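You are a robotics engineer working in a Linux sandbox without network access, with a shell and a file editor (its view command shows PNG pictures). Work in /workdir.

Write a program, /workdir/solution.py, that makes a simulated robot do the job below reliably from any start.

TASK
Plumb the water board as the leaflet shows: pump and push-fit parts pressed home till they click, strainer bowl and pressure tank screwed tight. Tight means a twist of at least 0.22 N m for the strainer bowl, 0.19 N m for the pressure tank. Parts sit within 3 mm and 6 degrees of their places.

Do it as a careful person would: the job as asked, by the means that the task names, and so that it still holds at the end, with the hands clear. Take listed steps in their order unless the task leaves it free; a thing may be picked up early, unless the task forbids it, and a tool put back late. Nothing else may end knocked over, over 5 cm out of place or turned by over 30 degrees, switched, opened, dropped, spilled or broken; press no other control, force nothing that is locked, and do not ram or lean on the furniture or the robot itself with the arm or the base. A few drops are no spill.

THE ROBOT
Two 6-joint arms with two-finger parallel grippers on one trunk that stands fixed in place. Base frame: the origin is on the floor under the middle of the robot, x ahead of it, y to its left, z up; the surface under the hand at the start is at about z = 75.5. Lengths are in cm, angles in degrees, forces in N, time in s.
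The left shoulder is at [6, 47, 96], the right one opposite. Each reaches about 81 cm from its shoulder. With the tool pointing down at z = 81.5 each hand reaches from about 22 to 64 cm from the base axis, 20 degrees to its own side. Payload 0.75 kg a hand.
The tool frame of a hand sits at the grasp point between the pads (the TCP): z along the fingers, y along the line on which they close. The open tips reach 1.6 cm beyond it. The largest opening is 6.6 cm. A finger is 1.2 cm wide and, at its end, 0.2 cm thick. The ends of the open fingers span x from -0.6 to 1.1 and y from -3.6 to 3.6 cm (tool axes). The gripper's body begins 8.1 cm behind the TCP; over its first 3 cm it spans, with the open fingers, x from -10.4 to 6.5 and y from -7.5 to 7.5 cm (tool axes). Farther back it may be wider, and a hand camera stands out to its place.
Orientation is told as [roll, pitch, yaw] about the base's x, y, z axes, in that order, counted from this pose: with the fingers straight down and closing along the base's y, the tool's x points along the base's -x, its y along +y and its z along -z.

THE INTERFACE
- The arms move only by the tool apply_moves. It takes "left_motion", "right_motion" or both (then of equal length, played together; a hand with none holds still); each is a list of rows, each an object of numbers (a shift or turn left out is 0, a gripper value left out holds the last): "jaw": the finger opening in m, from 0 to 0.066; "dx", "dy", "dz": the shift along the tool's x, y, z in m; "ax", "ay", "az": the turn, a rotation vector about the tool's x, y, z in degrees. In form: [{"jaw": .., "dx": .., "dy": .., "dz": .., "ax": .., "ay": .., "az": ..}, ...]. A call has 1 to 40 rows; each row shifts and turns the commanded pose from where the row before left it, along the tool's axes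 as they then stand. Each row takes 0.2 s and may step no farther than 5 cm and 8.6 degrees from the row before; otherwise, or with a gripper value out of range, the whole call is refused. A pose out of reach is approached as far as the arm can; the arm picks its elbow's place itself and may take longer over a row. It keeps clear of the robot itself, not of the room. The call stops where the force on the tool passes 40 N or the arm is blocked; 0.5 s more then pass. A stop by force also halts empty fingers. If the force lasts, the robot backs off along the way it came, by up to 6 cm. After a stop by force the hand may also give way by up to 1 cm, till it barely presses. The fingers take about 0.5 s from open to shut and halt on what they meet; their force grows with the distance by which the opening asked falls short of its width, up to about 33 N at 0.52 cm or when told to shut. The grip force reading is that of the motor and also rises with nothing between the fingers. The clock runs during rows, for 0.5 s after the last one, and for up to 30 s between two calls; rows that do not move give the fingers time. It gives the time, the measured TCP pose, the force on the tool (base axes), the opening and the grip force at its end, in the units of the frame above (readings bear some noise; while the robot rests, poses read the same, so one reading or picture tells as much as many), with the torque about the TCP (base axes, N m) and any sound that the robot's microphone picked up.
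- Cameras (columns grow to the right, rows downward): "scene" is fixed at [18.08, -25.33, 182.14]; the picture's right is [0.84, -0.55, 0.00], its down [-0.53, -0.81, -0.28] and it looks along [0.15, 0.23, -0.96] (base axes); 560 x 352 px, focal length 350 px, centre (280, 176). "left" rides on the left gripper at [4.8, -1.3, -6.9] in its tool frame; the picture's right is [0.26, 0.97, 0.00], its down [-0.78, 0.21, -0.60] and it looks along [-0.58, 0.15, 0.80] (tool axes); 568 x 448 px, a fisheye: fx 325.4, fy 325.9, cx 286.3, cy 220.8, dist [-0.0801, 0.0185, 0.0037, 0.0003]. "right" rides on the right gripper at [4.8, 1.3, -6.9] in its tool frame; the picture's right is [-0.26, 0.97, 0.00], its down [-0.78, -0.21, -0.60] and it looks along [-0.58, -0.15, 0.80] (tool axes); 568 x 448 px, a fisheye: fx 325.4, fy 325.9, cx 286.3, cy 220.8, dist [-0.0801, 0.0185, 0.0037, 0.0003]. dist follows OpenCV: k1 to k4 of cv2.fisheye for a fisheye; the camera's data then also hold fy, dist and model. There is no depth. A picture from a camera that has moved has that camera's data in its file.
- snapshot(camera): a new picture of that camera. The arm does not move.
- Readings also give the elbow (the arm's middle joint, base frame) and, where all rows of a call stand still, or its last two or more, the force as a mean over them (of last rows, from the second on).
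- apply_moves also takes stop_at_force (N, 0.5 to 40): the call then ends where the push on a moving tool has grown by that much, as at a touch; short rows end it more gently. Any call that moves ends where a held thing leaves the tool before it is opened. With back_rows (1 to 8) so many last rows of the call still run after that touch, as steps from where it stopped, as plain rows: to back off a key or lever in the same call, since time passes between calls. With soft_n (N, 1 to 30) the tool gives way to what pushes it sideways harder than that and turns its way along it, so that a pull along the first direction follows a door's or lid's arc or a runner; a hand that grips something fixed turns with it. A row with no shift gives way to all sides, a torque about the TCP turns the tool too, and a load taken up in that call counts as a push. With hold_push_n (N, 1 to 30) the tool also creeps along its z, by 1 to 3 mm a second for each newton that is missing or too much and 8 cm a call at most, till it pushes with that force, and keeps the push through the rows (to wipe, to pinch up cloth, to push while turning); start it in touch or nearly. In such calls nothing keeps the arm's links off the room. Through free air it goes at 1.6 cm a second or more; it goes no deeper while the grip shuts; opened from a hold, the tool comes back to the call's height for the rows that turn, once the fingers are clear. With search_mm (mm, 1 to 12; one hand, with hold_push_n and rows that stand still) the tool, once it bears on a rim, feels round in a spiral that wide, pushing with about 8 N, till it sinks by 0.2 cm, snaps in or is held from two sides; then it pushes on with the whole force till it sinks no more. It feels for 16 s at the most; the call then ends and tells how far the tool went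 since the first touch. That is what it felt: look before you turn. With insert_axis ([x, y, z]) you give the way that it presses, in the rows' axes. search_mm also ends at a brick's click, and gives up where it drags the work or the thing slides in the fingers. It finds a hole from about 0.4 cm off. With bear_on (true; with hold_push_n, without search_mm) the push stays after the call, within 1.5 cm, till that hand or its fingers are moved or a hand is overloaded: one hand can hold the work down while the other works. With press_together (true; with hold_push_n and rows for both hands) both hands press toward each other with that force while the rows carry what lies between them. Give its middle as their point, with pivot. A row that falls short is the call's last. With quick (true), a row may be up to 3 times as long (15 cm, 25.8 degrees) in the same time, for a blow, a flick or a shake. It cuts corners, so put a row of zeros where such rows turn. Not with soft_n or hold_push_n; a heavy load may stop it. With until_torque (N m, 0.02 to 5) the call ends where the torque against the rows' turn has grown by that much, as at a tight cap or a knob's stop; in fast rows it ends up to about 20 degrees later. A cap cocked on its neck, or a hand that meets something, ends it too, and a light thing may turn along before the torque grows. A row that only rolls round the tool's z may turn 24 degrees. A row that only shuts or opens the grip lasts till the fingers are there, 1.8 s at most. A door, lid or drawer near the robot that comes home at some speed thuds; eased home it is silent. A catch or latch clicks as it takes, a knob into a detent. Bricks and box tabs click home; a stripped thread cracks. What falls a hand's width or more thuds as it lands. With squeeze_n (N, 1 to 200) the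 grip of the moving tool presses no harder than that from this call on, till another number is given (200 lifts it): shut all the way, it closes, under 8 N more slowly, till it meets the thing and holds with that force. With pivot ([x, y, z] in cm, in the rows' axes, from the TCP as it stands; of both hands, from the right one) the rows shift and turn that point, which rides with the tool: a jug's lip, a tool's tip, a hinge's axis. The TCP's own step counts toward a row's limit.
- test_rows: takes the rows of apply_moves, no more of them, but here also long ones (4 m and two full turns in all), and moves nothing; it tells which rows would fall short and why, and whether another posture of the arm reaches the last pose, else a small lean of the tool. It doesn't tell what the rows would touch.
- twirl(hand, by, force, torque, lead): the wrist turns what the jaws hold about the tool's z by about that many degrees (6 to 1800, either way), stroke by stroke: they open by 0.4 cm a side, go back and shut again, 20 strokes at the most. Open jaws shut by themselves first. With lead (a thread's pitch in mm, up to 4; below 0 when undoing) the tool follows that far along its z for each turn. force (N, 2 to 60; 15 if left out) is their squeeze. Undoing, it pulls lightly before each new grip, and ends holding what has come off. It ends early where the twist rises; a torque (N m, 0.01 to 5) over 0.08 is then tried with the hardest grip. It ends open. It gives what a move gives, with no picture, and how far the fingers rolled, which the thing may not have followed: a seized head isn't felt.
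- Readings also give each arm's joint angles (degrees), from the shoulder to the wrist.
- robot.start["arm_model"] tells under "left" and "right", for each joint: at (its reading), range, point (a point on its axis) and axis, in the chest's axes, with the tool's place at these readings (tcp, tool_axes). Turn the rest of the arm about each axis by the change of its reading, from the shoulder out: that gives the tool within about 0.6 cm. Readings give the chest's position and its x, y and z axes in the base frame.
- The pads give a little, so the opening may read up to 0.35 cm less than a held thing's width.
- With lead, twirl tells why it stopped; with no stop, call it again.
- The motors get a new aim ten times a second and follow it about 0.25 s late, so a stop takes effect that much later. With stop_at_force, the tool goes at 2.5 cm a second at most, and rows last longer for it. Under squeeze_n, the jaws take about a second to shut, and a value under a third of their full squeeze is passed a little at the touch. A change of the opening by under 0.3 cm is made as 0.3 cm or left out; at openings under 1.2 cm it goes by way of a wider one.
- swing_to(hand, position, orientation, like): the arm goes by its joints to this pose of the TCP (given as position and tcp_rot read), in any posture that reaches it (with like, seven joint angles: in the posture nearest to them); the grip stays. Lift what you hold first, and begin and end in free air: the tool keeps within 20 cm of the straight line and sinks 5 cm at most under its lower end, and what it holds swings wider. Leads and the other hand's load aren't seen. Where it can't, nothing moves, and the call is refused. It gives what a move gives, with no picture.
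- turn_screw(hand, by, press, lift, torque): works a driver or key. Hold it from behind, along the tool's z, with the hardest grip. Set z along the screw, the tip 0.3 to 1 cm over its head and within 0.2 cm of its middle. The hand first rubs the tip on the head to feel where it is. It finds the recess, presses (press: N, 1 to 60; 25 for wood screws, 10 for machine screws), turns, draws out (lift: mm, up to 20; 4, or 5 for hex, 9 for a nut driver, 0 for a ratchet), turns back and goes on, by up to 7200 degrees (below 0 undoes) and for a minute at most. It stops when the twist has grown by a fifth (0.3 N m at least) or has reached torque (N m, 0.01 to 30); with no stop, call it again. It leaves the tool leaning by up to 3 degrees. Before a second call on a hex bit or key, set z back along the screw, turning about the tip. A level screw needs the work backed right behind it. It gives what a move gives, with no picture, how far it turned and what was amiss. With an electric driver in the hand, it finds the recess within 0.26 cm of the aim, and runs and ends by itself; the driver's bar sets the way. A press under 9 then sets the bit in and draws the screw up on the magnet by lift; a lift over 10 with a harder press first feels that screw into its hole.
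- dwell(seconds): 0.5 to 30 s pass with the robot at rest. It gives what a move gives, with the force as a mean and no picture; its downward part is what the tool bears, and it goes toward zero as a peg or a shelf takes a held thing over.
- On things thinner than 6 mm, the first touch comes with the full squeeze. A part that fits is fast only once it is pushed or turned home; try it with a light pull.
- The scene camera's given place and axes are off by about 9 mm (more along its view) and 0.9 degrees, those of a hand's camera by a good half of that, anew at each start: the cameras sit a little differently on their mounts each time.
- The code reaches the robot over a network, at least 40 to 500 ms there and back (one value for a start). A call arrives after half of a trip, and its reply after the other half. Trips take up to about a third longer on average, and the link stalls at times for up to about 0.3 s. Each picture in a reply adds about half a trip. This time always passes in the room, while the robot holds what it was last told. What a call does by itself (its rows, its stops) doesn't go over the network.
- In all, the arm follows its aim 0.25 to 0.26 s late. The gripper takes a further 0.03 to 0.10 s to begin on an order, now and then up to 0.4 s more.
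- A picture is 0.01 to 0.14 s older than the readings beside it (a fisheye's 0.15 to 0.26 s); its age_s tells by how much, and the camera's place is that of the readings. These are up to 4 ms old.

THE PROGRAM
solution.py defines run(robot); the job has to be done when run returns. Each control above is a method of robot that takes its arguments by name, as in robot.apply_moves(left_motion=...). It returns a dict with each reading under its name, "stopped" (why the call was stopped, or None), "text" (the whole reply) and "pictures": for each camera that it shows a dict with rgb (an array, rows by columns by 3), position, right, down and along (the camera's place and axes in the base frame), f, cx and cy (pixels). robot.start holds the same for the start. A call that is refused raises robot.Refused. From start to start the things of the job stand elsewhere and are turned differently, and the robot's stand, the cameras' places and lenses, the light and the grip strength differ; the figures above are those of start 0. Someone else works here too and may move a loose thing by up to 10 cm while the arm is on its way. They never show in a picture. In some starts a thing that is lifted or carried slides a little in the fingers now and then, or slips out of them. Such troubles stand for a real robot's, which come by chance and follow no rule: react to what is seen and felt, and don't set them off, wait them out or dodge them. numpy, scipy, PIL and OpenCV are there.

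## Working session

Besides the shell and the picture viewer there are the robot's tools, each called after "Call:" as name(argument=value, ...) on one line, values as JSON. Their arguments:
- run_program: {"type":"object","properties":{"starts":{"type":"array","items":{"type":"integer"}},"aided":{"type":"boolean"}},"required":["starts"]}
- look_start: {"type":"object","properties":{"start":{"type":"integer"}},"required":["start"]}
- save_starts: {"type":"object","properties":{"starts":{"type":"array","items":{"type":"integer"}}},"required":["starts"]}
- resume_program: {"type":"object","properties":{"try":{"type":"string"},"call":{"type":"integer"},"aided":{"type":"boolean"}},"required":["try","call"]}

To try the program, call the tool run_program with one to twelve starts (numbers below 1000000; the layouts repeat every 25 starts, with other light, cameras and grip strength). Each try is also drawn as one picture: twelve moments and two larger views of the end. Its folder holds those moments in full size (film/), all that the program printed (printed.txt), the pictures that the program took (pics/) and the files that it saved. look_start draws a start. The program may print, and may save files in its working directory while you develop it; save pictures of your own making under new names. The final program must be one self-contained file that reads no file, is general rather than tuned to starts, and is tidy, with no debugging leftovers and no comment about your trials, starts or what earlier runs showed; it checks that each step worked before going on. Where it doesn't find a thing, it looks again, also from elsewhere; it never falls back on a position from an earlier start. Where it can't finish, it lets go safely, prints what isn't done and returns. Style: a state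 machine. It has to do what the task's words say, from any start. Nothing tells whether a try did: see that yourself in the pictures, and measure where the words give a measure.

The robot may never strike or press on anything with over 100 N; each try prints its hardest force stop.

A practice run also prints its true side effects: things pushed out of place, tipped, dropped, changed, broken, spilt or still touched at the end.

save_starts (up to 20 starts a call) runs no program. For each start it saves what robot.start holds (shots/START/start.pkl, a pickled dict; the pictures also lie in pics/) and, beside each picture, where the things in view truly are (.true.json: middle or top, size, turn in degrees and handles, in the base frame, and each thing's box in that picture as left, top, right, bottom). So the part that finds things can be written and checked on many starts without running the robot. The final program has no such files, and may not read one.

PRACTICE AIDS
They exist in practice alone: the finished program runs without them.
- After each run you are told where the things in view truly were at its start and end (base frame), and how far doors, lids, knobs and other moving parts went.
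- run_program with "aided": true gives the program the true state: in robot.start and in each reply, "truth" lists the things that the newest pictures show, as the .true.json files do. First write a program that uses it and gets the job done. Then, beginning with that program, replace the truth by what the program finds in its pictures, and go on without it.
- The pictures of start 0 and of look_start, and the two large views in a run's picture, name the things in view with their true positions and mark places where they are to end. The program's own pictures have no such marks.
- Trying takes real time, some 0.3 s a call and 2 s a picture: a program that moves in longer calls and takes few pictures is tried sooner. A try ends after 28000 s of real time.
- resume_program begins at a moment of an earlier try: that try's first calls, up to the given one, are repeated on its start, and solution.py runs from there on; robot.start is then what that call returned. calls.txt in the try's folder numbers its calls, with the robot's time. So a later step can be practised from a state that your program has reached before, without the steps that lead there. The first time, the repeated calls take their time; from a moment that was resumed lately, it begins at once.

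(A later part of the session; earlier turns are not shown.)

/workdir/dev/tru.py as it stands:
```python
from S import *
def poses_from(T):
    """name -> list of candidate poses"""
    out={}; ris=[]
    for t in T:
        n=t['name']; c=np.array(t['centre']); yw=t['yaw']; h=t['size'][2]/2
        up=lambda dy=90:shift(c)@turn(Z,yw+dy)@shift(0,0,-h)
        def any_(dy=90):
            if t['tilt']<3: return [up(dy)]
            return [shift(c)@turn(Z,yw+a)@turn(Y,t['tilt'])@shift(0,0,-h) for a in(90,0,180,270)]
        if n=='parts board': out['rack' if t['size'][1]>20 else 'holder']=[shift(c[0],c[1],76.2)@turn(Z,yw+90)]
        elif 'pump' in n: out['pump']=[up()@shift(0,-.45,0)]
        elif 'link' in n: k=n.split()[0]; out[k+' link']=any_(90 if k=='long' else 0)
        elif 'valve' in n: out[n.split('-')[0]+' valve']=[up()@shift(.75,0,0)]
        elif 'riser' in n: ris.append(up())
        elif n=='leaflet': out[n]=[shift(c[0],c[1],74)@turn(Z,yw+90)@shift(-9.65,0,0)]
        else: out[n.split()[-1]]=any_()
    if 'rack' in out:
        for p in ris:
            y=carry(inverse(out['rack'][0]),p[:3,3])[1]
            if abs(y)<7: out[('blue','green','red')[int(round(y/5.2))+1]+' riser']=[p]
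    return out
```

```bash
cd /workdir; cat src/55_rig* src/65_plan*
```

```text
# ---------------------------------------------------------------- moving among things

HOME = np.array([10, -25, 115, 0, 70, 0], float)
TRUNK = np.array([15.0, 82.0])           # the upper front edge of the robot's body: x and z


class Trouble(Exception):
    """A step can't go on as planned."""


class Halted(Trouble):
    """The robot has cut a move short."""


class Twisted(Halted):
    """A turning hand has met the torque at which it was to stop."""


def ball_gaps(balls, others):
    """The smallest gap between each set of balls and one other set."""
    gaps = cdist(balls[..., :3].reshape(-1, 3), others[:, :3]) - others[:, 3]
    return (gaps.min(1).reshape(balls.shape[:-1]) - balls[..., 3]).min(-1)


class Rig:
    """Both arms, the things around them, and the moves that keep clear of those."""

    def __init__(self, robot):
        self.robot = robot
        self.left, self.right = self.arms = [Arm(side, robot.start) for side in ('left', 'right')]
        self.bodies = []
        self.heard = ''

    def other(self, arm):
        return self.right if arm is self.left else self.left

    # -- clearance

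    def gaps(self, balls, skip=(), within=3.0):
        """The smallest gap between each set of balls and the trunk, the table or the things on it."""
        flat = balls.reshape(-1, 4)
        trunk = norm(np.maximum(flat[:, [0, 2]] - TRUNK, 0)) - 2.5
        gaps = np.minimum(np.minimum(flat[:, 2] - TABLE, trunk) - flat[:, 3], within)
        for body in self.bodies:
            if body.pose is not None and body not in skip:
                near = np.flatnonzero(norm(flat[:, :3] - body.middle) - flat[:, 3] < body.shape.reach + gaps)
                if len(near):
                    gaps[near] = body.distance(flat[near, :3], gaps[near] + flat[near, 3]) - flat[near, 3]
        return gaps.reshape(balls.shape[:-1]).min(-1)

    def clearance(self, arm, postures, width, skip=()):
        """The gap between an arm with its load and everything else, at each of a stack of postures."""
        balls, other = arm.balls(postures, width), self.other(arm)
        if arm.load:
            marks = np.c_[carry(inverse(arm.grip), arm.load.shape.marks), np.zeros(len(arm.load.shape.marks))]
            balls = np.concatenate([balls, placed(arm.forward(postures), marks)], -2)
        gaps = self.gaps(balls, [arm.load, *skip])
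        return gaps if other in skip else np.minimum(gaps, ball_gaps(balls, other.balls(other.joints, other.width)))

    # -- calls

    def play(self, arm, rows, **options):
        """Plays the rows; raises Trouble if the robot stops short."""
        for first in range(0, len(rows), 40):
            self.hear(arm, self.robot.apply_moves(**{f'{arm.side}_motion': rows[first:first + 40]}, **options))

    def hear(self, arm, reply):
        self.heard += reply.get('heard') or ''
        for each in self.arms:
            each.read(reply)
        if reply['stopped'] or any('out of reach' in key for key in reply):
            arm.aim, arm.aim_known = arm.joints + arm.lag(arm.joints), False
            reason = reply['stopped'] or 'fell short'
            raise (Twisted if 'torque' in reason else Halted)(f'the {arm.side} arm {reason}')

    def fix_aim(self, arm):
        """Tells the arm its aim outright, as rows only ever shift it."""
        tool = arm.nominal(arm.aim)
        angles = Rotation.from_matrix(tool[:3, :3] @ FINGERS_DOWN).as_euler('xyz', degrees=True)
        with contextlib.suppress(self.robot.Refused):
            self.hear(arm, self.robot.swing_to(hand=arm.side, position=tool[:3, 3].tolist(), orientation=angles.tolist(),
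                                               like=np.insert(arm.joints, 2, 0).tolist()))
            arm.aim_known = True

    def move(self, arm, postures, pace=1.0, jaw=None, push=0, **options):
        """Moves through the postures, leading each joint by what its friction holds back, and pushing down so hard."""
        aims, here, lead = [], arm.joints, np.clip(arm.strain, -PLAY, PLAY)
        for posture in postures:
            extra = arm.give(posture, -push * Z, arm.nominal(posture)[:3, 3])
            way = posture - here + extra
            wanted = np.where(np.abs(way) > 0.03, PLAY * np.sign(way), lead)
            if pace < 0.5 and np.abs(wanted - lead).max() > 0.6:
                aims.append(here + arm.lag(here) + 0.15 * lead + 0.85 * wanted)
            aims.append(posture + arm.lag(posture) + wanted + extra)
            here, lead = posture, wanted
        rows, before = arm.rows_to(aims, pace), arm.joints
        if jaw is not None:
            rows[max(len(rows) // 2, len(rows) - 4)]['jaw'] = jaw / 100
        self.play(arm, rows + [{}] * (pace > 0.1), **options, **({'quick': True} if pace > 1 else {}))
        return np.sign(lead) * ((arm.joints - before) * np.sign(lead) > 0.15)

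    def line(self, arm, goal, pace=0.2):
        """Moves the tool straight to the goal."""
        start, step = arm.tool, offset(arm.tool, goal)
        count = int(np.ceil(max(norm(step[3:]) / 2.5, norm(step[:3]) / 8, 0.1)))
        postures = arm.solve(np.array([nudged(start, step * (k + 1) / count) for k in range(count)]))
        if arm.slack(postures).min() < -4:
            raise Trouble('a straight move is out of reach')
        self.move(arm, postures, pace)

    def nudge(self, arm, goal, point, axis, pace=0.08):
        """One small step that brings a point of the hand to where the goal has it; tells which joints slid.

        The shoulder is slow to reverse, so it keeps its way where a slight tilt or a slight miss
        along the axis allows it.
        """
        at = carry(arm.tool, point)
        miss = np.r_[offset(arm.tool, goal)[:3], carry(goal, point) - at]
        weights = np.zeros((6, 6))
        weights[:3, :3], weights[3:, 3:] = np.eye(3) / 0.6, np.eye(3) / 0.03 - np.outer(axis, axis) * (1 / 0.03 - 1 / 0.12)
        matrix, options = weights @ arm.jacobian(arm.joints, at), []
        for free in ([0, 1, 2, 3, 4, 5], [0, 2, 3, 4, 5]):
            step = np.zeros(6)
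            step[free] = np.linalg.lstsq(np.vstack([matrix[:, free], np.eye(len(free)) / 3]),
                                         np.r_[weights @ miss, np.zeros(len(free))], rcond=None)[0]
            options.append((norm(matrix @ step - weights @ miss) ** 2 + 5 * (step[1] * arm.strain[1] < 0), step))
        return self.move(arm, [arm.joints + min(options, key=lambda option: option[0])[1]], pace)

    def settle(self, arm, goal, point=PAD, axis=Z, within=0.06, tries=5):
        """Nudges the hand in free air till the point is at its goal, above all across the axis."""
        for _ in range(tries):
            miss = carry(goal, point) - carry(arm.tool, point)
            trace('settle', miss=miss, tilt=apart(arm.tool, goal)[1], strain=arm.strain, trim=arm.trim)
            if norm(np.cross(miss, axis)) < within and abs(miss @ axis) < 0.25 and apart(arm.tool, goal)[1] < 1.2:
                return
            slid = self.nudge(arm, goal, point, axis)
            if norm(carry(goal, point) - carry(arm.tool, point)) > 1.1:
                raise Trouble(f'something is in the way of the {arm.side} arm')
            arm.learn(slid)

    def creep(self, arm, goal, point, axis, stride, pace=0.08):
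        """Advances along the axis to the goal in short steps that keep the course; False if something is in the way."""
        def left():
            return (carry(goal, point) - carry(arm.tool, point)) @ axis

        mark, lag = left(), max(6 * arm.softness(carry(arm.tool, point), axis), 0.25)
        while left() > 0.15:
            mark = max(mark - stride if mark > 1.3 * stride else min(mark - 0.15, 0), left() - max(stride, 1.2 * lag))
            slid = self.nudge(arm, shift(-mark * axis) @ goal, point, axis, pace)
            trace('creep', mark=mark, miss=carry(shift(-mark * axis) @ goal, point) - carry(arm.tool, point), F=arm.force, lag=lag)
            if left() > mark + lag or (axis[2] < -0.9 and arm.force[2] > 11 and left() > mark + 0.1):
                return False
            if left() < mark + 0.15:
                arm.learn(slid)
        return True

    def sink(self, arm, point, by):
        """Lowers a point of the hand by so much, or till it touches, with the shoulder alone: the other joints move in jerks."""
        level, aim = carry(arm.tool, point)[2] - by, arm.aim - arm.strain
        aim[1] += PLAY[1]
        while arm.strain[1] < PLAY[1] + 0.6 and (at := carry(arm.tool, point))[2] > level:
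            aim = aim + SHOULDER * min((level - at[2]) / arm.arc(at)[2] + 0.05, 0.3)
            self.play(arm, arm.rows_to([aim], 0.08) + [{}])
            trace('sink', left=carry(arm.tool, point)[2] - level, strain=arm.strain)

    def grip(self, arm, jaw, squeeze=200):
        """Works the fingers, and waits till they are at rest."""
        for _ in range(8):
            before = arm.width
            self.play(arm, [{'jaw': jaw / 100}] + [{}] * (1 if squeeze > 8 else 4), squeeze_n=squeeze)
            if squeeze > 8 or abs(arm.width - before) < 0.04:
                return

    def bear(self, arm, goal, force, point, pace=0.12):
        """Aims at the goal, and so far beyond it that the point of the hand pushes down with the force."""
        posture = arm.solve(goal)
        push = arm.give(posture, -force * Z, carry(goal, point))
        lead = PLAY * np.clip((posture - arm.joints + push) / 0.1, -1, 1)
        self.play(arm, arm.rows_to([posture + arm.lag(posture) + lead + push], pace) + [{}])

    # -- routes

    def travel(self, arm, goal, jaw=None):
        """Goes to the posture by a clear route, after the other arm has made way if need be."""
        other, ends = self.other(arm), arm.joints + np.linspace(0.2, 1, 9)[:, None] * (goal - arm.joints)
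        if not other.load and ball_gaps(arm.balls(ends, OPEN), other.balls(other.joints, other.width)).min() < 2:
            self.park(other)
        self.go(arm, goal, jaw)
        if not arm.aim_known and self.clearance(arm, arm.joints[None], arm.width)[0] > 2:
            self.fix_aim(arm)

    def go(self, arm, goal, jaw=None):
        """Takes a roomy route if there is one, else a narrow one slowly."""
        for margin, pace in ((2.5, 0.8 if arm.load else 1.0), (1.5, 0.45), (0.7, 0.25)):
            postures = self.route(arm, goal, max(arm.width, jaw or 0), margin)
            if postures is not None:
                return self.move(arm, postures, pace, jaw)
        raise Trouble(f'no clear route for the {arm.side} arm')

    @staticmethod
    def waypoints(arm, ends):
        """Postures behind, above and round both ends of a route, and high over its middle."""
        random, lifts = np.random.default_rng(0), np.array([(0, -1, 0, 0, 0.5, 0), (0, -1.5, 1, 0, 0.3, 0)])
        backs = translations(np.outer((3, 6, 10, 16), -Z))
        found = [arm.solve(tool @ backs) for tool in arm.forward(ends)]
        found += [ends + size * lift for size in (4, 8, 14, 22, 32) for lift in lifts]
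        found += [ends + random.normal(size=(2, 6)) * 5 + random.uniform(0, 12) * lifts[1] for _ in range(14)]
        found += [ends.mean(0) + random.normal(size=(12, 6)) * 15 + 35 * lifts[1]]
        return np.clip(np.vstack(found), *JOINT_LIMITS)

    def route(self, arm, goal, width, margin):
        """The shortest way to the posture that keeps the margin, except near its ends."""
        ends = np.array([arm.joints, goal])
        tips, room = arm.forward(ends)[:, :3, 3], self.clearance(arm, ends, width)

        def clear(postures):
            away = norm(arm.forward(postures)[:, None, :3, 3] - tips)
            wanted = np.minimum((np.minimum(room, 0.6 * margin) - 0.15 + 0.06 * margin * away).min(1), margin)
            return self.clearance(arm, postures, width) >= wanted

        @functools.cache
        def passable(first, last):
            shares = np.linspace(0, 1, int(np.ceil(lengths[first, last] / 2)) + 2)[1:-1, None]
            return clear(nodes[first] + shares * (nodes[last] - nodes[first])).all()

        nodes = self.waypoints(arm, ends)
        nodes = np.vstack([ends, nodes[clear(nodes)]])
        lengths = np.abs(nodes - nodes[:, None]) @ (1.2, 1.2, 0.9, 0.3, 0.4, 0.2) + 2
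        for _ in range(150):
            onward, path = dijkstra(lengths, indices=1, return_predecessors=True)[1], [0]
            if onward[0] < 0:
                break
            while path[-1] != 1:
                path.append(onward[path[-1]])
            blocked = next((edge for edge in zip(path, path[1:]) if not passable(*edge)), None)
            if not blocked:
                return nodes[path[1:]]
            lengths[blocked] = lengths[blocked[::-1]] = np.inf
        return None

    @staticmethod
    def is_parked(arm):
        return np.abs(arm.joints - HOME)[:3].max() < 5

    def park(self, arm):
        """Draws the arm up and out of the other's way."""
        if not self.is_parked(arm):
            self.go(arm, HOME)
# ---------------------------------------------------------------- choosing grips and viewpoints

APPROACH, HOVER = 6.5, 3.0               # free way before a grip, and over a seat's mouth
SIGHT = unit((-0.3, 0, 0.95))            # a line of sight that the fingers leave free, in the tool frame
LOOKS = np.array([turn(Z, h) @ turn(Y, -tilt) @ pose(FINGERS_DOWN) @ turn(Z, roll)
                  for tilt in (0, 15, 30, 45, 58) for h in (range(-90, 91, 18) if tilt else [0])
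                  for roll in (0, 45, -45, 90, -90, 180)])
MEETING = np.array([36.0, 0.0, 100.0])
TUMBLES = np.array([pose(r, MEETING) for r in Rotation.random(600, random_state=0).as_matrix()])
HANDING, LAYING = 9, 12                  # the cost of a handover, and of laying a part down

# A way to go on with a held part: where the part is to be brought, and with which grip the other hand takes it there.
Way = collections.namedtuple('Way', 'cost kind place index')


def awkwardness(joints):
    """A cost for postures that are stretched out, twisted or near a joint's limit; infinite out of reach."""
    slack = Arm.slack(joints)
    stretch = np.maximum(75 - joints[..., 2], 0) / 24
    cost = 10 / np.maximum(slack, 1) + np.abs(joints[..., 3]) / 90 + np.abs(joints[..., 5]) / 200 + stretch ** 2
    return np.where(slack > 1.5, cost, np.inf)


def tightness(gaps):
    """A cost for passing close by something; infinite for touching it."""
    return np.where(gaps > 0.03, 1.5 / (np.maximum(gaps, 0) + 0.25), np.inf)


def floor_gaps(tools, width):
    """How high the hand stays over the level z = 0."""
    balls = placed(tools, hand_balls(width))
    return (balls[..., 2] - balls[..., 3]).min(-1)


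def strokes(costs):
    """How many spins in a row can be reached when turning clockwise from each spin."""
    reachable, counts = np.isfinite(costs), np.zeros(costs.shape)
    going = reachable.copy()
    for k in range(1, len(SPINS)):
        going &= np.roll(reachable, k, -1)
        counts += going
    return counts


class Planner:
    """Finds ways to hold and to see things that are in reach and keep clear."""

    def __init__(self, rig, board):
        self.rig, self.board = rig, board

    def efforts(self, arm, tools, widths, moves, skip, push=0):
        """The cost of pushing down so hard at each tool pose, with the hand also passing through the moves from it."""
        joints = arm.solve(tools)
        leads = COMPLIANCE[1] * push * norm(tools[:, :2, 3] - arm.shoulder[:2]) / 100
        costs, gaps = awkwardness(joints + leads[:, None] * SHOULDER), np.full(len(tools), 3.0)
        stages = [joints] + [arm.solve(moved) for moved in moves]
        for stage in stages[1:]:
            costs[(arm.slack(stage) < -1) | (np.abs(stage - joints).max(-1) > 50)] = np.inf
        for stage in stages:
            for width in np.unique(widths):
                chosen = np.flatnonzero(np.isfinite(costs) & (widths == width) & (gaps > 0))
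                if len(chosen):
                    gaps[chosen] = np.minimum(gaps[chosen], self.rig.gaps(arm.balls(stage[chosen], width), skip))
        return costs + tightness(gaps)

    def pick_costs(self, arm, part, grips):
        costs, valid = grips.costs.copy(), np.isfinite(grips.costs)
        tools = part.pose @ grips.poses[valid]
        moves = [tools @ shift(0, 0, -APPROACH / 2), tools @ shift(0, 0, -APPROACH), shift(0, 0, HOVER + 1) @ tools]
        costs[valid] += self.efforts(arm, tools, grips.openings[valid], moves, [part]) + angle(tools[:, :3, 2], -Z) / 60
        return costs

    @staticmethod
    def odd_grips(arm, part):
        """Grips within reach that are shallow, slanted or off a handle's middle, for a part in a tight spot."""
        random, count, poses, handles = np.random.default_rng(part.setbacks), 40000, [], []
        for handle in part.handles:
            spin, lean, roll, bite, slide, slant = random.uniform(
                (0, 0, 0, 0.25, -handle.slide, handle.slant[0]), (360, 180, 2, handle.bite, handle.slide, handle.slant[1]),
                (count, 6)).T
            grips = grip_poses(handle, spin, lean, 180 * np.floor(roll), bite, slide, slant)
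            tools = part.pose @ grips
            for k in np.flatnonzero((tools[:, 2, 2] < -0.3) & np.isfinite(awkwardness(arm.solve(tools))))[:1500]:
                skew = 5 * round(abs(slant[k] - np.mean(handle.slant)) / 5)
                width = handle.diameter / np.cos(np.radians(skew)) + 1.1 * np.tan(np.radians(skew))
                poses.append(grips[k])
                handles.append(handle._replace(diameter=width, cost=handle.cost + 1 + skew / 12 + 1.5 * (handle.bite - bite[k]),
                                               use=SHIFT if skew > 5 else handle.use, play=0.8))
        return Grips(part, np.reshape(poses, (-1, 4, 4)), handles)

    def fixing_costs(self, arm, part, grips, widths):
        """The cost of fixing the part with each grip, at each of the spins that its seat allows."""
        spins = np.arange(part.folds) * 360 / part.folds if part.folds else SPINS
        seats = self.board.pose @ part.seat @ turn(Z, spins)
        tools = (seats @ grips[:, None]).reshape(-1, 4, 4)
        above = shift(0, 0, part.depth + HOVER) @ tools
        if part.joint == 'drop':
            tools = shift(0, 0, part.depth + 0.5) @ tools
        moves = [tools @ shift(0, 0, -APPROACH / 2), above]
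        widths = np.minimum(np.repeat(widths, len(seats)) + 0.8, OPEN)
        costs = self.efforts(arm, tools, widths, moves, [part], 36 * (part.joint == 'push')).reshape(len(grips), len(seats))
        if part.joint == 'screw':
            counts = strokes(costs)
            costs = np.where(counts >= 3, costs + 50 / (counts + 1), np.inf)
        lean = angle(grips[:, :3, 2], -Z)[:, None]
        return costs + (lean / 35) ** 2 + (lean / 55) ** 8, seats

    def seat_costs(self, part):
        """For each arm, the cost of fixing the part with each of its grips."""
        grips, result = part.grips, {}
        for arm in self.rig.arms:
            costs = np.where(grips.uses == FIX, grips.costs, np.inf)[::grips.stride]
            valid = np.flatnonzero(np.isfinite(costs))
            chosen = valid * grips.stride
            costs[valid] += self.fixing_costs(arm, part, grips.poses[chosen], grips.widths[chosen])[0].min(1)
            result[arm] = np.repeat(costs, grips.stride)
        return result

    def ways_on(self, arm, part, grip, handle, seats):
        """Yields the ways to go on from a grip, the simplest first. Each comes after the least that it can cost."""
        yield 0
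        if handle.use == FIX:
            costs, places = self.fixing_costs(arm, part, grip[None], [handle.diameter])
            yield Way(costs.min(), 'fix', places[costs.argmin()], None)
        if handle.use != SHIFT:
            yield HANDING + 4
            yield self.passing(arm, part, grip, handle.diameter, seats[self.rig.other(arm)] + HANDING)
        yield LAYING + 6
        yield self.resting_place(arm, part, grip, handle.diameter, seats)
        if handle.use != SHIFT:
            yield 2 * HANDING + 8
            costs = np.full(len(seats[arm]), np.inf)
            for index in cheapest(seats[arm], 3):
                back = part.grips.beside(part.grips.poses[index], part.grips.widths[index])
                costs = np.minimum(costs, part.grips.costs + back + seats[arm][index])
            yield self.passing(arm, part, grip, handle.diameter, costs + 2 * HANDING)

    def way_on(self, *held, limit=np.inf, depth=4):
        """The cheapest way on, if there is one under the limit among the first few kinds."""
        best = Way(limit, None, None, None)
        for way in self.ways_on(*held):
            if isinstance(way, Way):
                best = min(best, way, key=lambda each: each.cost)
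            elif way >= best.cost or (depth := depth - 1) < 0:
                break
        return best

    def pick_for(self, part):
        """The arm, the grip and the handle to pick the part up with, minding what has to follow."""
        seats, picks, best = self.seat_costs(part), [], (np.inf, None, None, None)
        for arm in self.rig.arms:
            costs = self.pick_costs(arm, part, part.grips)
            index = (costs + seats[arm]).argmin()
            if costs[index] + seats[arm][index] < best[0]:
                best = costs[index] + seats[arm][index], arm, part.grips, index
            picks += [(costs[k], arm, part.grips, k) for k in varied(costs, 30)]
        if min([pick[0] for pick in picks], default=np.inf) > 7:
            for arm in self.rig.arms:
                grips = self.odd_grips(arm, part)
                costs = self.pick_costs(arm, part, grips)
                picks += [(costs[k], arm, grips, k) for use in (FIX, PASS, SHIFT)
                          for k in cheapest(np.where(grips.uses == use, costs, np.inf), 3)]
        for rank, (cost, arm, grips, index) in enumerate(sorted(picks, key=lambda pick: pick[0])):
            way = self.way_on(arm, part, grips.poses[index], grips.handles[index], seats, limit=best[0] - cost,
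                              depth=4 if rank < 4 else 2)
            if way.kind:
                best = cost + way.cost, arm, grips, index
        if best[1] is None:
            raise Trouble(f'no grip on the {part.name} is in reach')
        _, arm, grips, index = best
        return arm, grips.poses[index], grips.handles[index]

    def passing(self, giver, part, grip, width, costs):
        """The best handover, given what each grip will cost the taker afterwards."""
        taker, grips, best = self.rig.other(giver), part.grips, Way(np.inf, None, None, None)
        costs = costs + grips.beside(grip, width, costs < costs.min() + 12)
        giving = awkwardness(giver.solve(TUMBLES @ grip))
        places, giving = TUMBLES[np.isfinite(giving)], giving[np.isfinite(giving)]
        for index in cheapest(costs, 25):
            tools = places @ grips.poses[index]
            taking = awkwardness(taker.solve(tools)) + awkwardness(taker.solve(tools @ shift(0, 0, -APPROACH)))
            total = costs[index] + giving + taking / 2
            for k in cheapest(np.where(total < best.cost, total, np.inf), 3):
                first, second = (arm.balls(arm.solve(tool), width) for arm, tool in ((giver, places[k] @ grip), (taker, tools[k])))
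                if self.rig.gaps(np.vstack([first, second]), [part]) > 1.5 and ball_gaps(first[-8:], second[-8:]) > 1:
                    best = Way(total[k], 'pass', places[k], index)
                    break
        return best

    def swing_range(self, arm, tool, axis_point):
        """How far the open hand can turn each way from this pose, round an upright axis."""
        ends = []
        for way in (-1, 1):
            angles = way * np.arange(0, 340, 5)
            joints = arm.solve(turn_about(axis_point, Z, angles) @ tool)
            gaps = self.rig.gaps(arm.balls(joints, min(arm.handle.diameter + 1.1, OPEN)), [arm.load])
            free = (arm.slack(joints) > 4) & (gaps > 0.15)
            free = free[1:] & (np.abs(np.diff(joints, axis=0)).max(1) < 20)
            ends.append(angles[np.cumprod(free).sum()])
        return ends

    def resting_place(self, arm, part, grip, width, seats):
        """The best place on the table or the board to lay the part down, for a better grip afterwards."""
        rig, grips, best = self.rig, part.grips, Way(np.inf, None, None, None)
        spots = carry(self.board.pose, grid(np.arange(-16, 17, 3), np.arange(-54, 55, 3), [0]))
        spots[:, 2] = np.where(self.board.distance(spots - Z, 1.0) < 0, BOARD_TOP, TABLE)
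        spots = spots[rig.gaps(np.c_[spots + 2 * Z, np.zeros(len(spots))][:, None], [part]) > 1.9]
        moves = (translations(spots)[:, None] @ turn(Z, np.arange(0, 360, 30))).reshape(-1, 4, 4)
        for rest in resting_poses(part):
            rests = rest @ turn(Z, np.arange(part.folds) * 360 / part.folds if part.folds else SPINS)
            rest = rests[floor_gaps(rests @ grip, width + 1).argmax()]
            if floor_gaps(rest @ grip, width + 1) < -0.3 or carry(rest, part.shape.middle)[2] > 5:
                continue
            places = moves @ rest
            costs = LAYING + awkwardness(arm.solve(places @ grip))
            places, costs = places[np.isfinite(costs)], costs[np.isfinite(costs)]
            again = 30 + np.minimum(*(norm(places[:, :2, 3] - each.shoulder[:2] - (32, 20 * each.sign)) for each in rig.arms)) / 8
            for taker in rig.arms:
                taking = seats[taker] + tightness(floor_gaps(rest @ grips.poses, grips.openings.max()))
                for index in cheapest(taking, 24):
                    again = np.minimum(again, taking[index] + awkwardness(taker.solve(places @ grips.poses[index])))
            for k in cheapest(np.where(costs + again < best.cost, costs + again, np.inf), 150):
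                marks = carry(places[k], part.shape.marks)
                under = np.c_[marks[:, :2], np.full(len(marks), BOARD_TOP - 1)]
                room = min(rig.gaps(np.c_[marks + 2 * Z, np.zeros(len(marks))], [part]) - 1.4,
                           rig.gaps(arm.balls(arm.solve(shift(Z) @ places[k] @ grip), width + 1), [part]))
                if room > 0.4 and np.ptp((self.board.distance(under, 1.0) < 0) * 1) == 0:
                    best = Way(costs[k] + again[k], 'lay', places[k], None)
                    break
        return best

    def viewpoint(self, arm, target, distances, merit, skip=(), clear=3):
        """A posture whose camera has a free view of the target. merit gives a cost for lines of sight.

        Things within clear of the target may be in the way.
        """
        other = self.rig.other(arm)
        looks = turn(Z, heading(target - arm.shoulder)) @ LOOKS
        tools = np.concatenate([shift(target) @ looks @ shift(-arm.mount[:3, 3] - d * SIGHT) for d in distances])
        joints = arm.solve(tools)
        sights = target - carry(tools, arm.mount[:3, 3])
        costs = awkwardness(joints) + np.abs(joints - arm.joints).max(1) / 150 + merit(sights)
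        for chosen in np.array_split(cheapest(costs, 240), 6):
            if len(chosen):
                lines = target - unit(sights[chosen])[:, None] * np.linspace(clear, norm(sights[chosen]) - 3, 10).T[..., None]
                lines = np.concatenate([lines, np.zeros(lines.shape[:2] + (1,))], -1)
                free = np.minimum(self.rig.gaps(lines, skip), ball_gaps(lines, other.balls(other.joints, other.width)))
                room = self.rig.clearance(arm, joints[chosen], OPEN)
                total = costs[chosen] + tightness(free) + tightness(room - 2.2) / 2
                if np.isfinite(total.min()):
                    return joints[chosen[total.argmin()]]
        raise Trouble(f'no free view for the {arm.side} camera')


def cheapest(costs, count):
    """Indices of the lowest finite costs."""
    order = np.argsort(costs)[:count]
    return order[np.isfinite(costs[order])]


def varied(costs, count):
    """Indices of the cheapest grips, no two of which differ in their spin alone."""
    spins = costs.reshape(-1, len(SPINS))
    kinds = cheapest(spins.min(1), count)
    return kinds * len(SPINS) + spins[kinds].argmin(1)
```

```bash
cd /workdir; cat src/60_eyes* dev/exp.py dev/wrap.py
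```

```text
# ---------------------------------------------------------------- looking and calibrating

CAMERA = stiffness(0.25, 0.1)            # how well a calibrated arm knows its camera's pose


def best_pose(view, body, others, poses, blur, samples=160):
    """Scores of a stack of poses of the body, judged by the edges that it shows at its own pose."""
    outline = Outline(view, body, others, hidden_by_hand=False)
    if len(outline) < 8:
        return np.zeros(len(poses))
    outline.thin(samples)
    return np.concatenate([edge_scores(outline, view.project(carry(chunk, outline.local)), blur)
                           for chunk in np.array_split(poses, len(poses) // 500 + 1)])


def grid(*axes):
    return np.array(list(itertools.product(*axes)), float)


def steps(reach, size):
    return np.arange(-round(reach / size), round(reach / size) + 1) * size


class Eyes:
    """Takes pictures, and learns from them where the cameras and the hands truly are."""

    def __init__(self, rig):
        self.rig = rig
        self.board = Body('board', board_shape())
        self.sightings = []

    def view(self, arm):
        """A new picture of an arm's camera, placed by the arm's calibration."""
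        view = View(self.rig.robot.snapshot(camera=arm.side)['pictures'][arm.side])
        arm.joints = arm.nominal_joints(view.pose @ inverse(arm.stated_mount))
        arm.follow()
        other = self.rig.other(arm)
        view.arm, view.joints, view.width = arm, arm.joints, arm.width
        view.beside = finger_bodies(other.tool, other.width) + [Body('palm', PALM, other.tool)]
        self.place(view)
        return view

    @staticmethod
    def place(view, camera=None):
        arm = view.arm
        view.pose = arm.forward(view.joints) @ arm.mount if camera is None else camera
        view.hand = finger_bodies(view.pose @ inverse(arm.mount), view.width) + view.beside

    @staticmethod
    def fit_mount(arm, views):
        """Corrects a camera's place on its hand by the outline of the open fingers, which stay dark in all views."""
        light = np.percentile([view.rgb.mean(-1) for view in views], 75, axis=0)
        clear = np.clip((light / np.median(light) - 0.35) / 0.45, 0, 1)[..., None]
        view, fingers = copy.copy(views[0]), finger_bodies(np.eye(4), OPEN)
        view.rgb, view.blurred = clear * WOOD + (1 - clear) * BLACK, {}
        view.pose, view.hand = arm.stated_mount, []
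        shifts = translations(grid(steps(1.4, 0.14), steps(1.4, 0.14), steps(1.5, 0.3)))
        scores = sum(best_pose(view, finger, fingers, inverse(shifts) @ finger.pose, 6, 60) for finger in fingers)
        view.pose = shifts[scores.argmax()] @ arm.stated_mount
        fit = Fit([view], fingers, {view: stiffness(0.35, 0.4)}, anchors={view: arm.stated_mount})
        trace('mount', fit=fit, step=offset(arm.stated_mount, view.pose))
        if min(fit.support(finger)[0] for finger in fingers) < 0.6:
            raise Trouble(f'the {arm.side} camera did not see its fingers')
        arm.mount = view.pose

    def find_board(self, view):
        """Searches the whole working area for the board."""
        board, found = self.board, []
        board.pose = shift(48, 0, BOARD_TOP)
        places = translations(grid(48 + steps(12, 1), steps(22, 1), [BOARD_TOP]))
        tip = view.arm.forward(view.joints)[:3, 3]
        poses = np.concatenate([turn_about(tip, Z, yaw) @ places for yaw in steps(8, 4)])
        scores = best_pose(view, board, [], poses, 7)
        for _ in range(5):
            board.pose = poses[scores.argmax()]
            scores[norm(poses[:, :3, 3] - board.position) < 2.5] = 0
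            fit = Fit([view], [board], {board: stiffness(3, 1.5)}, spreads=(16, 10, 6, 3, 1.5))
            found.append((fit.support()[1] * (fit.support()[0] > 0.55), board.pose))
        count, seen = max(found, key=lambda item: item[0])
        board.pose = shift(*seen[:2, 3], BOARD_TOP) @ turn(Z, heading(seen[:3, 0]))
        if count < 100:
            board.pose = None
            return False
        self.place(view, board.pose @ inverse(seen) @ view.pose)
        return self.sight(view, 0)

    def sight(self, view, doubt):
        """Notes where the camera is by the board, to calibrate the arm by. It may be off by doubt degrees."""
        if len(Outline(view, self.board, [])) < 150:
            return False
        if doubt:
            tip = view.arm.forward(view.joints)[:3, 3]
            turns = grid(steps(doubt, 1.2), steps(doubt, 1.2), steps(1.3 * doubt, 2))
            poses = np.tile(np.eye(4), (len(turns), 1, 1))
            poses[:, :3, :3] = Rotation.from_rotvec(turns, degrees=True).as_matrix()
            poses = shift(tip) @ poses @ shift(-tip)
            scores = best_pose(view, self.board, [], poses @ self.board.pose, 5) - 2e-4 * dot(turns, turns)
            self.place(view, inverse(poses[scores.argmax()]) @ view.pose)
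        fit = Fit([view], [self.board], {view: stiffness(2, 1)}, self.rig.bodies,
                  spreads=(12, 7, 4, 2, 1.3) if doubt else (5, 2.5, 1.3))
        share, count = fit.support()
        if share < 0.55 or count < 50:
            return False
        self.note(view, fit.seen)
        return True

    def note(self, view, information):
        floor = np.linalg.inv(stiffness(0.1, 0.04))
        information = np.linalg.solve(np.eye(6) + information @ floor, information)
        self.sightings.append((view.arm, view.joints, inverse(self.board.pose) @ view.pose,
                               (information + information.T) / 2))

    def calibrate(self, move_board):
        """Finds the errors of both arms, and the board's place, that best explain all sightings."""
        arms, size = self.rig.arms, len(ERROR_SPREAD)
        spread = np.r_[ERROR_SPREAD, ERROR_SPREAD, np.full(3, 10 if move_board else 1e-4)]
        owners, joints, cameras, informations = (np.array(column) for column in zip(*self.sightings))

        def board_at(x):
            return nudged(self.board.pose, np.r_[0, 0, x[-1], x[-3:-1], 0])

        def misses(x):
            expected = np.zeros(cameras.shape)
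            for arm, error in zip(arms, x[:2 * size].reshape(2, size)):
                expected[owners == arm] = arm.forward(joints[owners == arm], error) @ arm.mount
            return offset(expected, board_at(x) @ cameras)

        x = np.r_[arms[0].error, arms[1].error, 0, 0, 0]
        for _ in range(4 if move_board else 1):
            here = misses(x)
            jacobian = np.stack([(misses(x + 1e-3 * e) - here) / 1e-3 for e in np.eye(len(x))], -1)
            weights = informations / np.sqrt(1 + np.einsum('ni,nij,nj->n', here, informations, here) / 12)[:, None, None]
            matrix = np.einsum('nia,nij,njb->ab', jacobian, weights, jacobian, optimize=True) + np.diag(spread ** -2)
            x = x - np.linalg.solve(matrix, np.einsum('nia,nij,nj->a', jacobian, weights, here) + x / spread ** 2)
        arms[0].error, arms[1].error = x[:2 * size].reshape(2, size)
        self.board.pose = board_at(x)
        return misses(np.r_[x[:-3], 0, 0, 0])

    def orient(self, views):
        """Finds the board and calibrates both arms by a first round of views."""
        for arm in self.rig.arms:
            self.fit_mount(arm, [view for view in views if view.arm is arm])
        for view in views:
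            self.place(view)
        central = sorted(views, key=lambda view: norm(view.on_level(view.centre, BOARD_TOP) - (50, 0, BOARD_TOP)))
        if not any(self.find_board(view) for view in central[:8]):
            raise Trouble('the board was not found')
        for final in (False, True):
            for view in central:
                known = sum(sighting[0] is view.arm for sighting in self.sightings)
                self.place(view)
                if self.sight(view, 0 if final else 6 if known < 3 else 2.4) and not final:
                    self.calibrate(True)
            if not final:
                self.sightings = []
        if min(sum(sighting[0] is arm for sighting in self.sightings) for arm in self.rig.arms) < 3:
            raise Trouble('a camera saw too little of the board')
        self.calibrate(True)
        for view in views:
            self.place(view)

    def anchor(self, view):
        """Places a close view by the board; tells whether enough of the board showed."""
        start = view.pose
        fit = Fit([view], [self.board], {view: stiffness(0.6, 0.3)}, self.rig.bodies, spreads=(12, 6, 3, 1.5))
        share, count = fit.support()
        trace('anchor', fit=fit, step=offset(start, view.pose))
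        if share < 0.35 or share * count < 14:
            self.place(view)
            return False
        self.place(view, view.pose)
        self.note(view, fit.seen)
        return True

    def spot(self, part, views, options, doubt):
        """Fits the part from the best of these optional poses on; tells the share of its edges that were found."""
        start, others = part.pose, [body for body in self.rig.bodies if body is not part]
        misses = norm(carry(options, part.shape.marks) - carry(start, part.shape.marks)).mean(1)
        scores = sum(best_pose(view, part, [*others, *view.hand], options, 4, 100) for view in views) / len(views)
        part.pose = options[(scores - 0.03 * misses).argmax()]
        fit = Fit(views, [part], {part: doubt}, others, spreads=(8, 4, 2.5, 1.5), anchors={part: start})
        share, count = fit.support()
        trace('spot', fit=fit, step=offset(start, part.pose))
        return share * count / (count + 5)

    def spot_standing(self, part, view, reach):
        """Corrects the pose of a part that is at rest within reach of where it is believed to be."""
        middle = part.middle
        yaws = steps(12 * reach, 6) if part.folds or abs(part.pose[2, 2]) < 0.95 else [0]
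        options = np.concatenate([translations(grid(steps(reach, reach / 8), steps(reach, reach / 8), [0]))
                                  @ turn_about(middle, Z, yaw) @ part.pose for yaw in yaws])
        tilt = 3 if part.leans else 0.3
        return self.spot(part, [view], options, tied(part, shift(middle), (tilt, tilt, 10), (reach, reach, 0.35)))

    def spot_held(self, arm, views, hand, reach):
        """Corrects the grip by which the arm holds its load. hand is where the tool truly is."""
        part, pads = arm.load, hand @ shift(PAD)
        part.pose = hand @ inverse(arm.grip)
        slides = translations(grid(steps(reach, reach / 5), [0], steps(reach, reach / 5)))
        options = np.concatenate([pads @ slides @ turn(Y, swung) @ inverse(pads) @ part.pose for swung in steps(20 * reach, 4)])
        hinge = frame(hand[:3, 1], part.pose[:3, :3] @ arm.handle.axis, pads[:3, 3])
        turns = np.array([8 if arm.handle.use == SHIFT or arm.handle.radius else 0.8, 10 * reach, 6 * reach])
        turns *= len(views) * (0.1 if part.shape.clear else 0.5)
        share = self.spot(part, views, options, tied(part, hinge, turns, (0.4 * reach, 0.4 * reach, 0.1)))
        if share > part.faint:
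            arm.grip = inverse(part.pose) @ hand
        arm.follow()
        return share
from wrap import *
import wrap as W
class J(Job):
    def screw(self):
        part,arm,rig=self.part,self.arm,self.rig
        while part.turned<760:
            if self.spin()-self.swing[0]<25: self.wind_back()
            self.stroke(max(self.swing[0],self.spin()-(790-part.turned)),1.0)
        self.wind_back(); base=part.turned+self.spin(); hard=0
        for k in range(40):
            if self.spin()-self.swing[0]<10: break
            try: self.swing_to(self.spin()-8,pace=0.4,push=3)
            except Trouble as e: trace('TROUBLE',str(e)[:80]); break
            self.eyes.view(arm)
            trace('curve',base-self.spin(),T=arm.torque[2],xy=self.aside(),w=arm.width,yaw=truth_of(self,'bowl')[0][2],s6=arm.strain[5],s=rig.heard)
            if norm(self.aside())>1.0: break
        self.let_go(arm)
        return self.done
def drive(job,state,until):
    while state and state!=until:
        W.enter(job,state); state=job.step(state)
        if state==job.finish: return False
    return True
def only(job,name):
    p=[p for p in job.parts if p.name==name][0]; job.parts.remove(p); job.parts.insert(0,p); job.part=p; job.seat=None
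    ok=drive(job,job.pick,job.done)
    if ok: job.done()
    else: job.finish()
    trace('END',name,ok,truth_of(job,name)); return ok
def run(robot):
    S.PATIENCE=3; s=start_no()
    job,state=quick(robot,J)
    if s in (14,22): only(job,'pump')
    else: only(job,'ring') and only(job,'screen') and only(job,'bowl')
"""dev wrapper: logging, pictures, checkpoints"""
import S
from S import *
from tru import poses_from
class Rec:
    def __init__(s,robot,n=0):
        s._r=robot; s.start=robot.start; s.Refused=robot.Refused; s.n=n; s.last=robot.start; s.truth=None; s.f=open('moves.txt','w'); s.g=open('aims.txt','w')
    def __getattr__(s,name):
        def f(**kw):
            r=getattr(s._r,name)(**kw); s.n+=1
            if name!='snapshot': s.last=r
            if r.get('truth'): s.truth=r['truth']
            if name=='apply_moves' and JOB[0] is not None:
                h='left' if 'left_motion' in kw else 'right'; a=getattr(JOB[0].rig,h)
                s.g.write(json.dumps([s.n,h,len(kw[h+'_motion']),a.aim.round(3).tolist(),r[h+'_joint angles'],r[h+'_position'],a.load.name if a.load else '',a.aim_known,sys._getframe(2).f_code.co_name,sys._getframe(3).f_code.co_name,sys._getframe(4).f_code.co_name,bool(r['stopped'])])+'\n'); s.g.flush()
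            if name=='apply_moves':
                h='left' if 'left_motion' in kw else 'right'
                s.f.write(f"{s.n} {h} {len(kw.get(h+'_motion',[]))} t{r['time']} {r[h+'_position']} F{r[h+'_contact_force']} T{r[h+'_ft_torque']} w{r[h+'_width']} g{r[h+'_gripper_force']} {r['stopped']} "+str({k:v for k,v in r.items() if not k.startswith(('left_','right_','chest')) and k not in('text','time','pictures','stopped','truth')})+'\n'); s.f.flush()
            return r
        return f
LOG=[None]; JOB=[None]; NP=[0]
def fmt(v):
    if isinstance(v,(float,np.floating)): return f'{v:.2f}'
    if isinstance(v,np.ndarray): return '['+' '.join(f'{x:.2f}' for x in v.ravel())+']'
    return str(v)
def trace(*words,**k):
    job=JOB[0]; fit=k.pop('fit',None)
    if fit is not None:
        sh,c=fit.support(); k=dict(share=sh,n=int(c),**k); NP[0]+=1; k['pic']=NP[0]
        if words[0]=='spot' and job.rig.robot.truth: k['err']=versus(job,fit.things[0])
        vs=list(dict.fromkeys(o.view for o in fit.outlines))
        if vs: os.makedirs('fits',exist_ok=True); cv2.imwrite(f'fits/{NP[0]:03d}.jpg',tile([draw(v,fit.outlines,1.5,text=f'{NP[0]} {v.arm.side} {words[0]} {fit.support(view=v)[0]:.2f}') for v in vs],len(vs))[...,::-1].copy())
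    LOG[0].write(f'{job.rig.robot.n:4d} '+' '.join(map(fmt,words))+' '+' '.join(f'{a}={fmt(b)}' for a,b in k.items())+'\n'); LOG[0].flush()
S.trace=trace
def dump(job,state):
    r=job.rig.robot; job.rig.robot=None
    keep=[(p,p.__dict__.pop('grips',None)) for p in job.parts]
    os.makedirs('ck',exist_ok=True); pickle.dump((job,state),open(f'ck/{r.n}.pkl','wb'))
    job.rig.robot=r
    for p,g in keep:
        if g is not None: p.grips=g
def refresh(job,parts):
    old={p.name:p for p in job.parts}; job.parts=[old[q.name] for q in parts]
    for p,q in zip(job.parts,parts):
        for a,v in q.__dict__.items():
            if a not in('pose','fitted','leans','threaded','setbacks','turned') or not hasattr(p,a): setattr(p,a,v)
    job.__dict__.setdefault('beside',np.zeros(2))
    for b in job.rig.bodies: b.shape.__dict__.setdefault('clear',False)
    job.stands=tuple(b for b in job.rig.bodies if b.name in('rack','holder'))
def begin(robot,cls,ck=None):
    LOG[0]=open('log.txt','w')
    if ck is None: job=cls(Rec(robot)); state='survey'
    else:
        run,n=ck; job,state=pickle.load(open(f'/workdir/runs/{run}/ck/{n}.pkl','rb')); job.__class__=cls; job.rig.robot=Rec(robot,n)
        refresh(job,make_parts())
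        job.board.shape=board_shape(); job.__dict__.setdefault('trouble',None)
    JOB[0]=job
    return job,state
def snap(job):
    for p in job.parts:
        if p.pose is None or p.leans: continue
        low=carry(p.pose,p.shape.edges(p.shape.middle+1000*Y)[0])[:,2].min()
        levels=np.array([74,76.2,77.0,74.5,74.4,75.2] if abs(p.pose[2,2])>.9 and ('link' in p.name or 'riser' in p.name or p.name in('ring','tank')) else [74,76.2])
        if p.name=='ring': levels=np.array([77.0])
        p.pose=shift(0,0,levels[np.abs(levels-low).argmin()]-low)@p.pose
def start_no(): return int(os.getcwd().split('start')[-1])
def quick(robot,cls):
    """skips the survey if an earlier run of this start has one"""
    import glob
    for f in sorted(glob.glob(f'/workdir/runs/*_start{start_no()}/ck/42.pkl'))[::-1]:
        run=f.split('/')[3]
        if int(run[:3])<33 or not os.path.exists(f) or os.path.samefile(f'/workdir/runs/{run}','.'): continue
        job,state=begin(robot,cls,(run,42)); job.rig.robot.n=0
        for arm in job.rig.arms:
            arm.read(robot.start); arm.aim,arm.aim_known=arm.joints+arm.lag(arm.joints),False
        job.rig.robot.n=1000; snap(job); job.rig.bodies[1].shape=wall_shape()
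        return job,'choose'
    return begin(robot,cls)
def enter(job,state):
    dump(job,state.__name__); trace('==',state.__name__,job.part and job.part.name,t=float(job.rig.robot.last['time']),cpu=time.process_time(),real=time.strftime('%H:%M:%S'))
def truth_of(job,name):
    return [(t['centre'],t['tilt'],t['yaw']) for t in job.rig.robot.truth or [] if name in t['name']]
def versus(job,part):
    out=[]
    for t in job.rig.robot.truth or []:
        if part.name.split()[-1] in t['name']:
            c=carry(part.pose,{'pump':(0,.45,0)}.get(part.name,(-.75*('valve' in part.name),0,0))+t['size'][2]/2*Z)
            out.append((norm(c-t['centre']),fmt(c-t['centre'])+f" tilt {angle(part.pose[:3,2],Z):.1f}/{t['tilt']}"))
    return min(out)[1] if out else '-'
```

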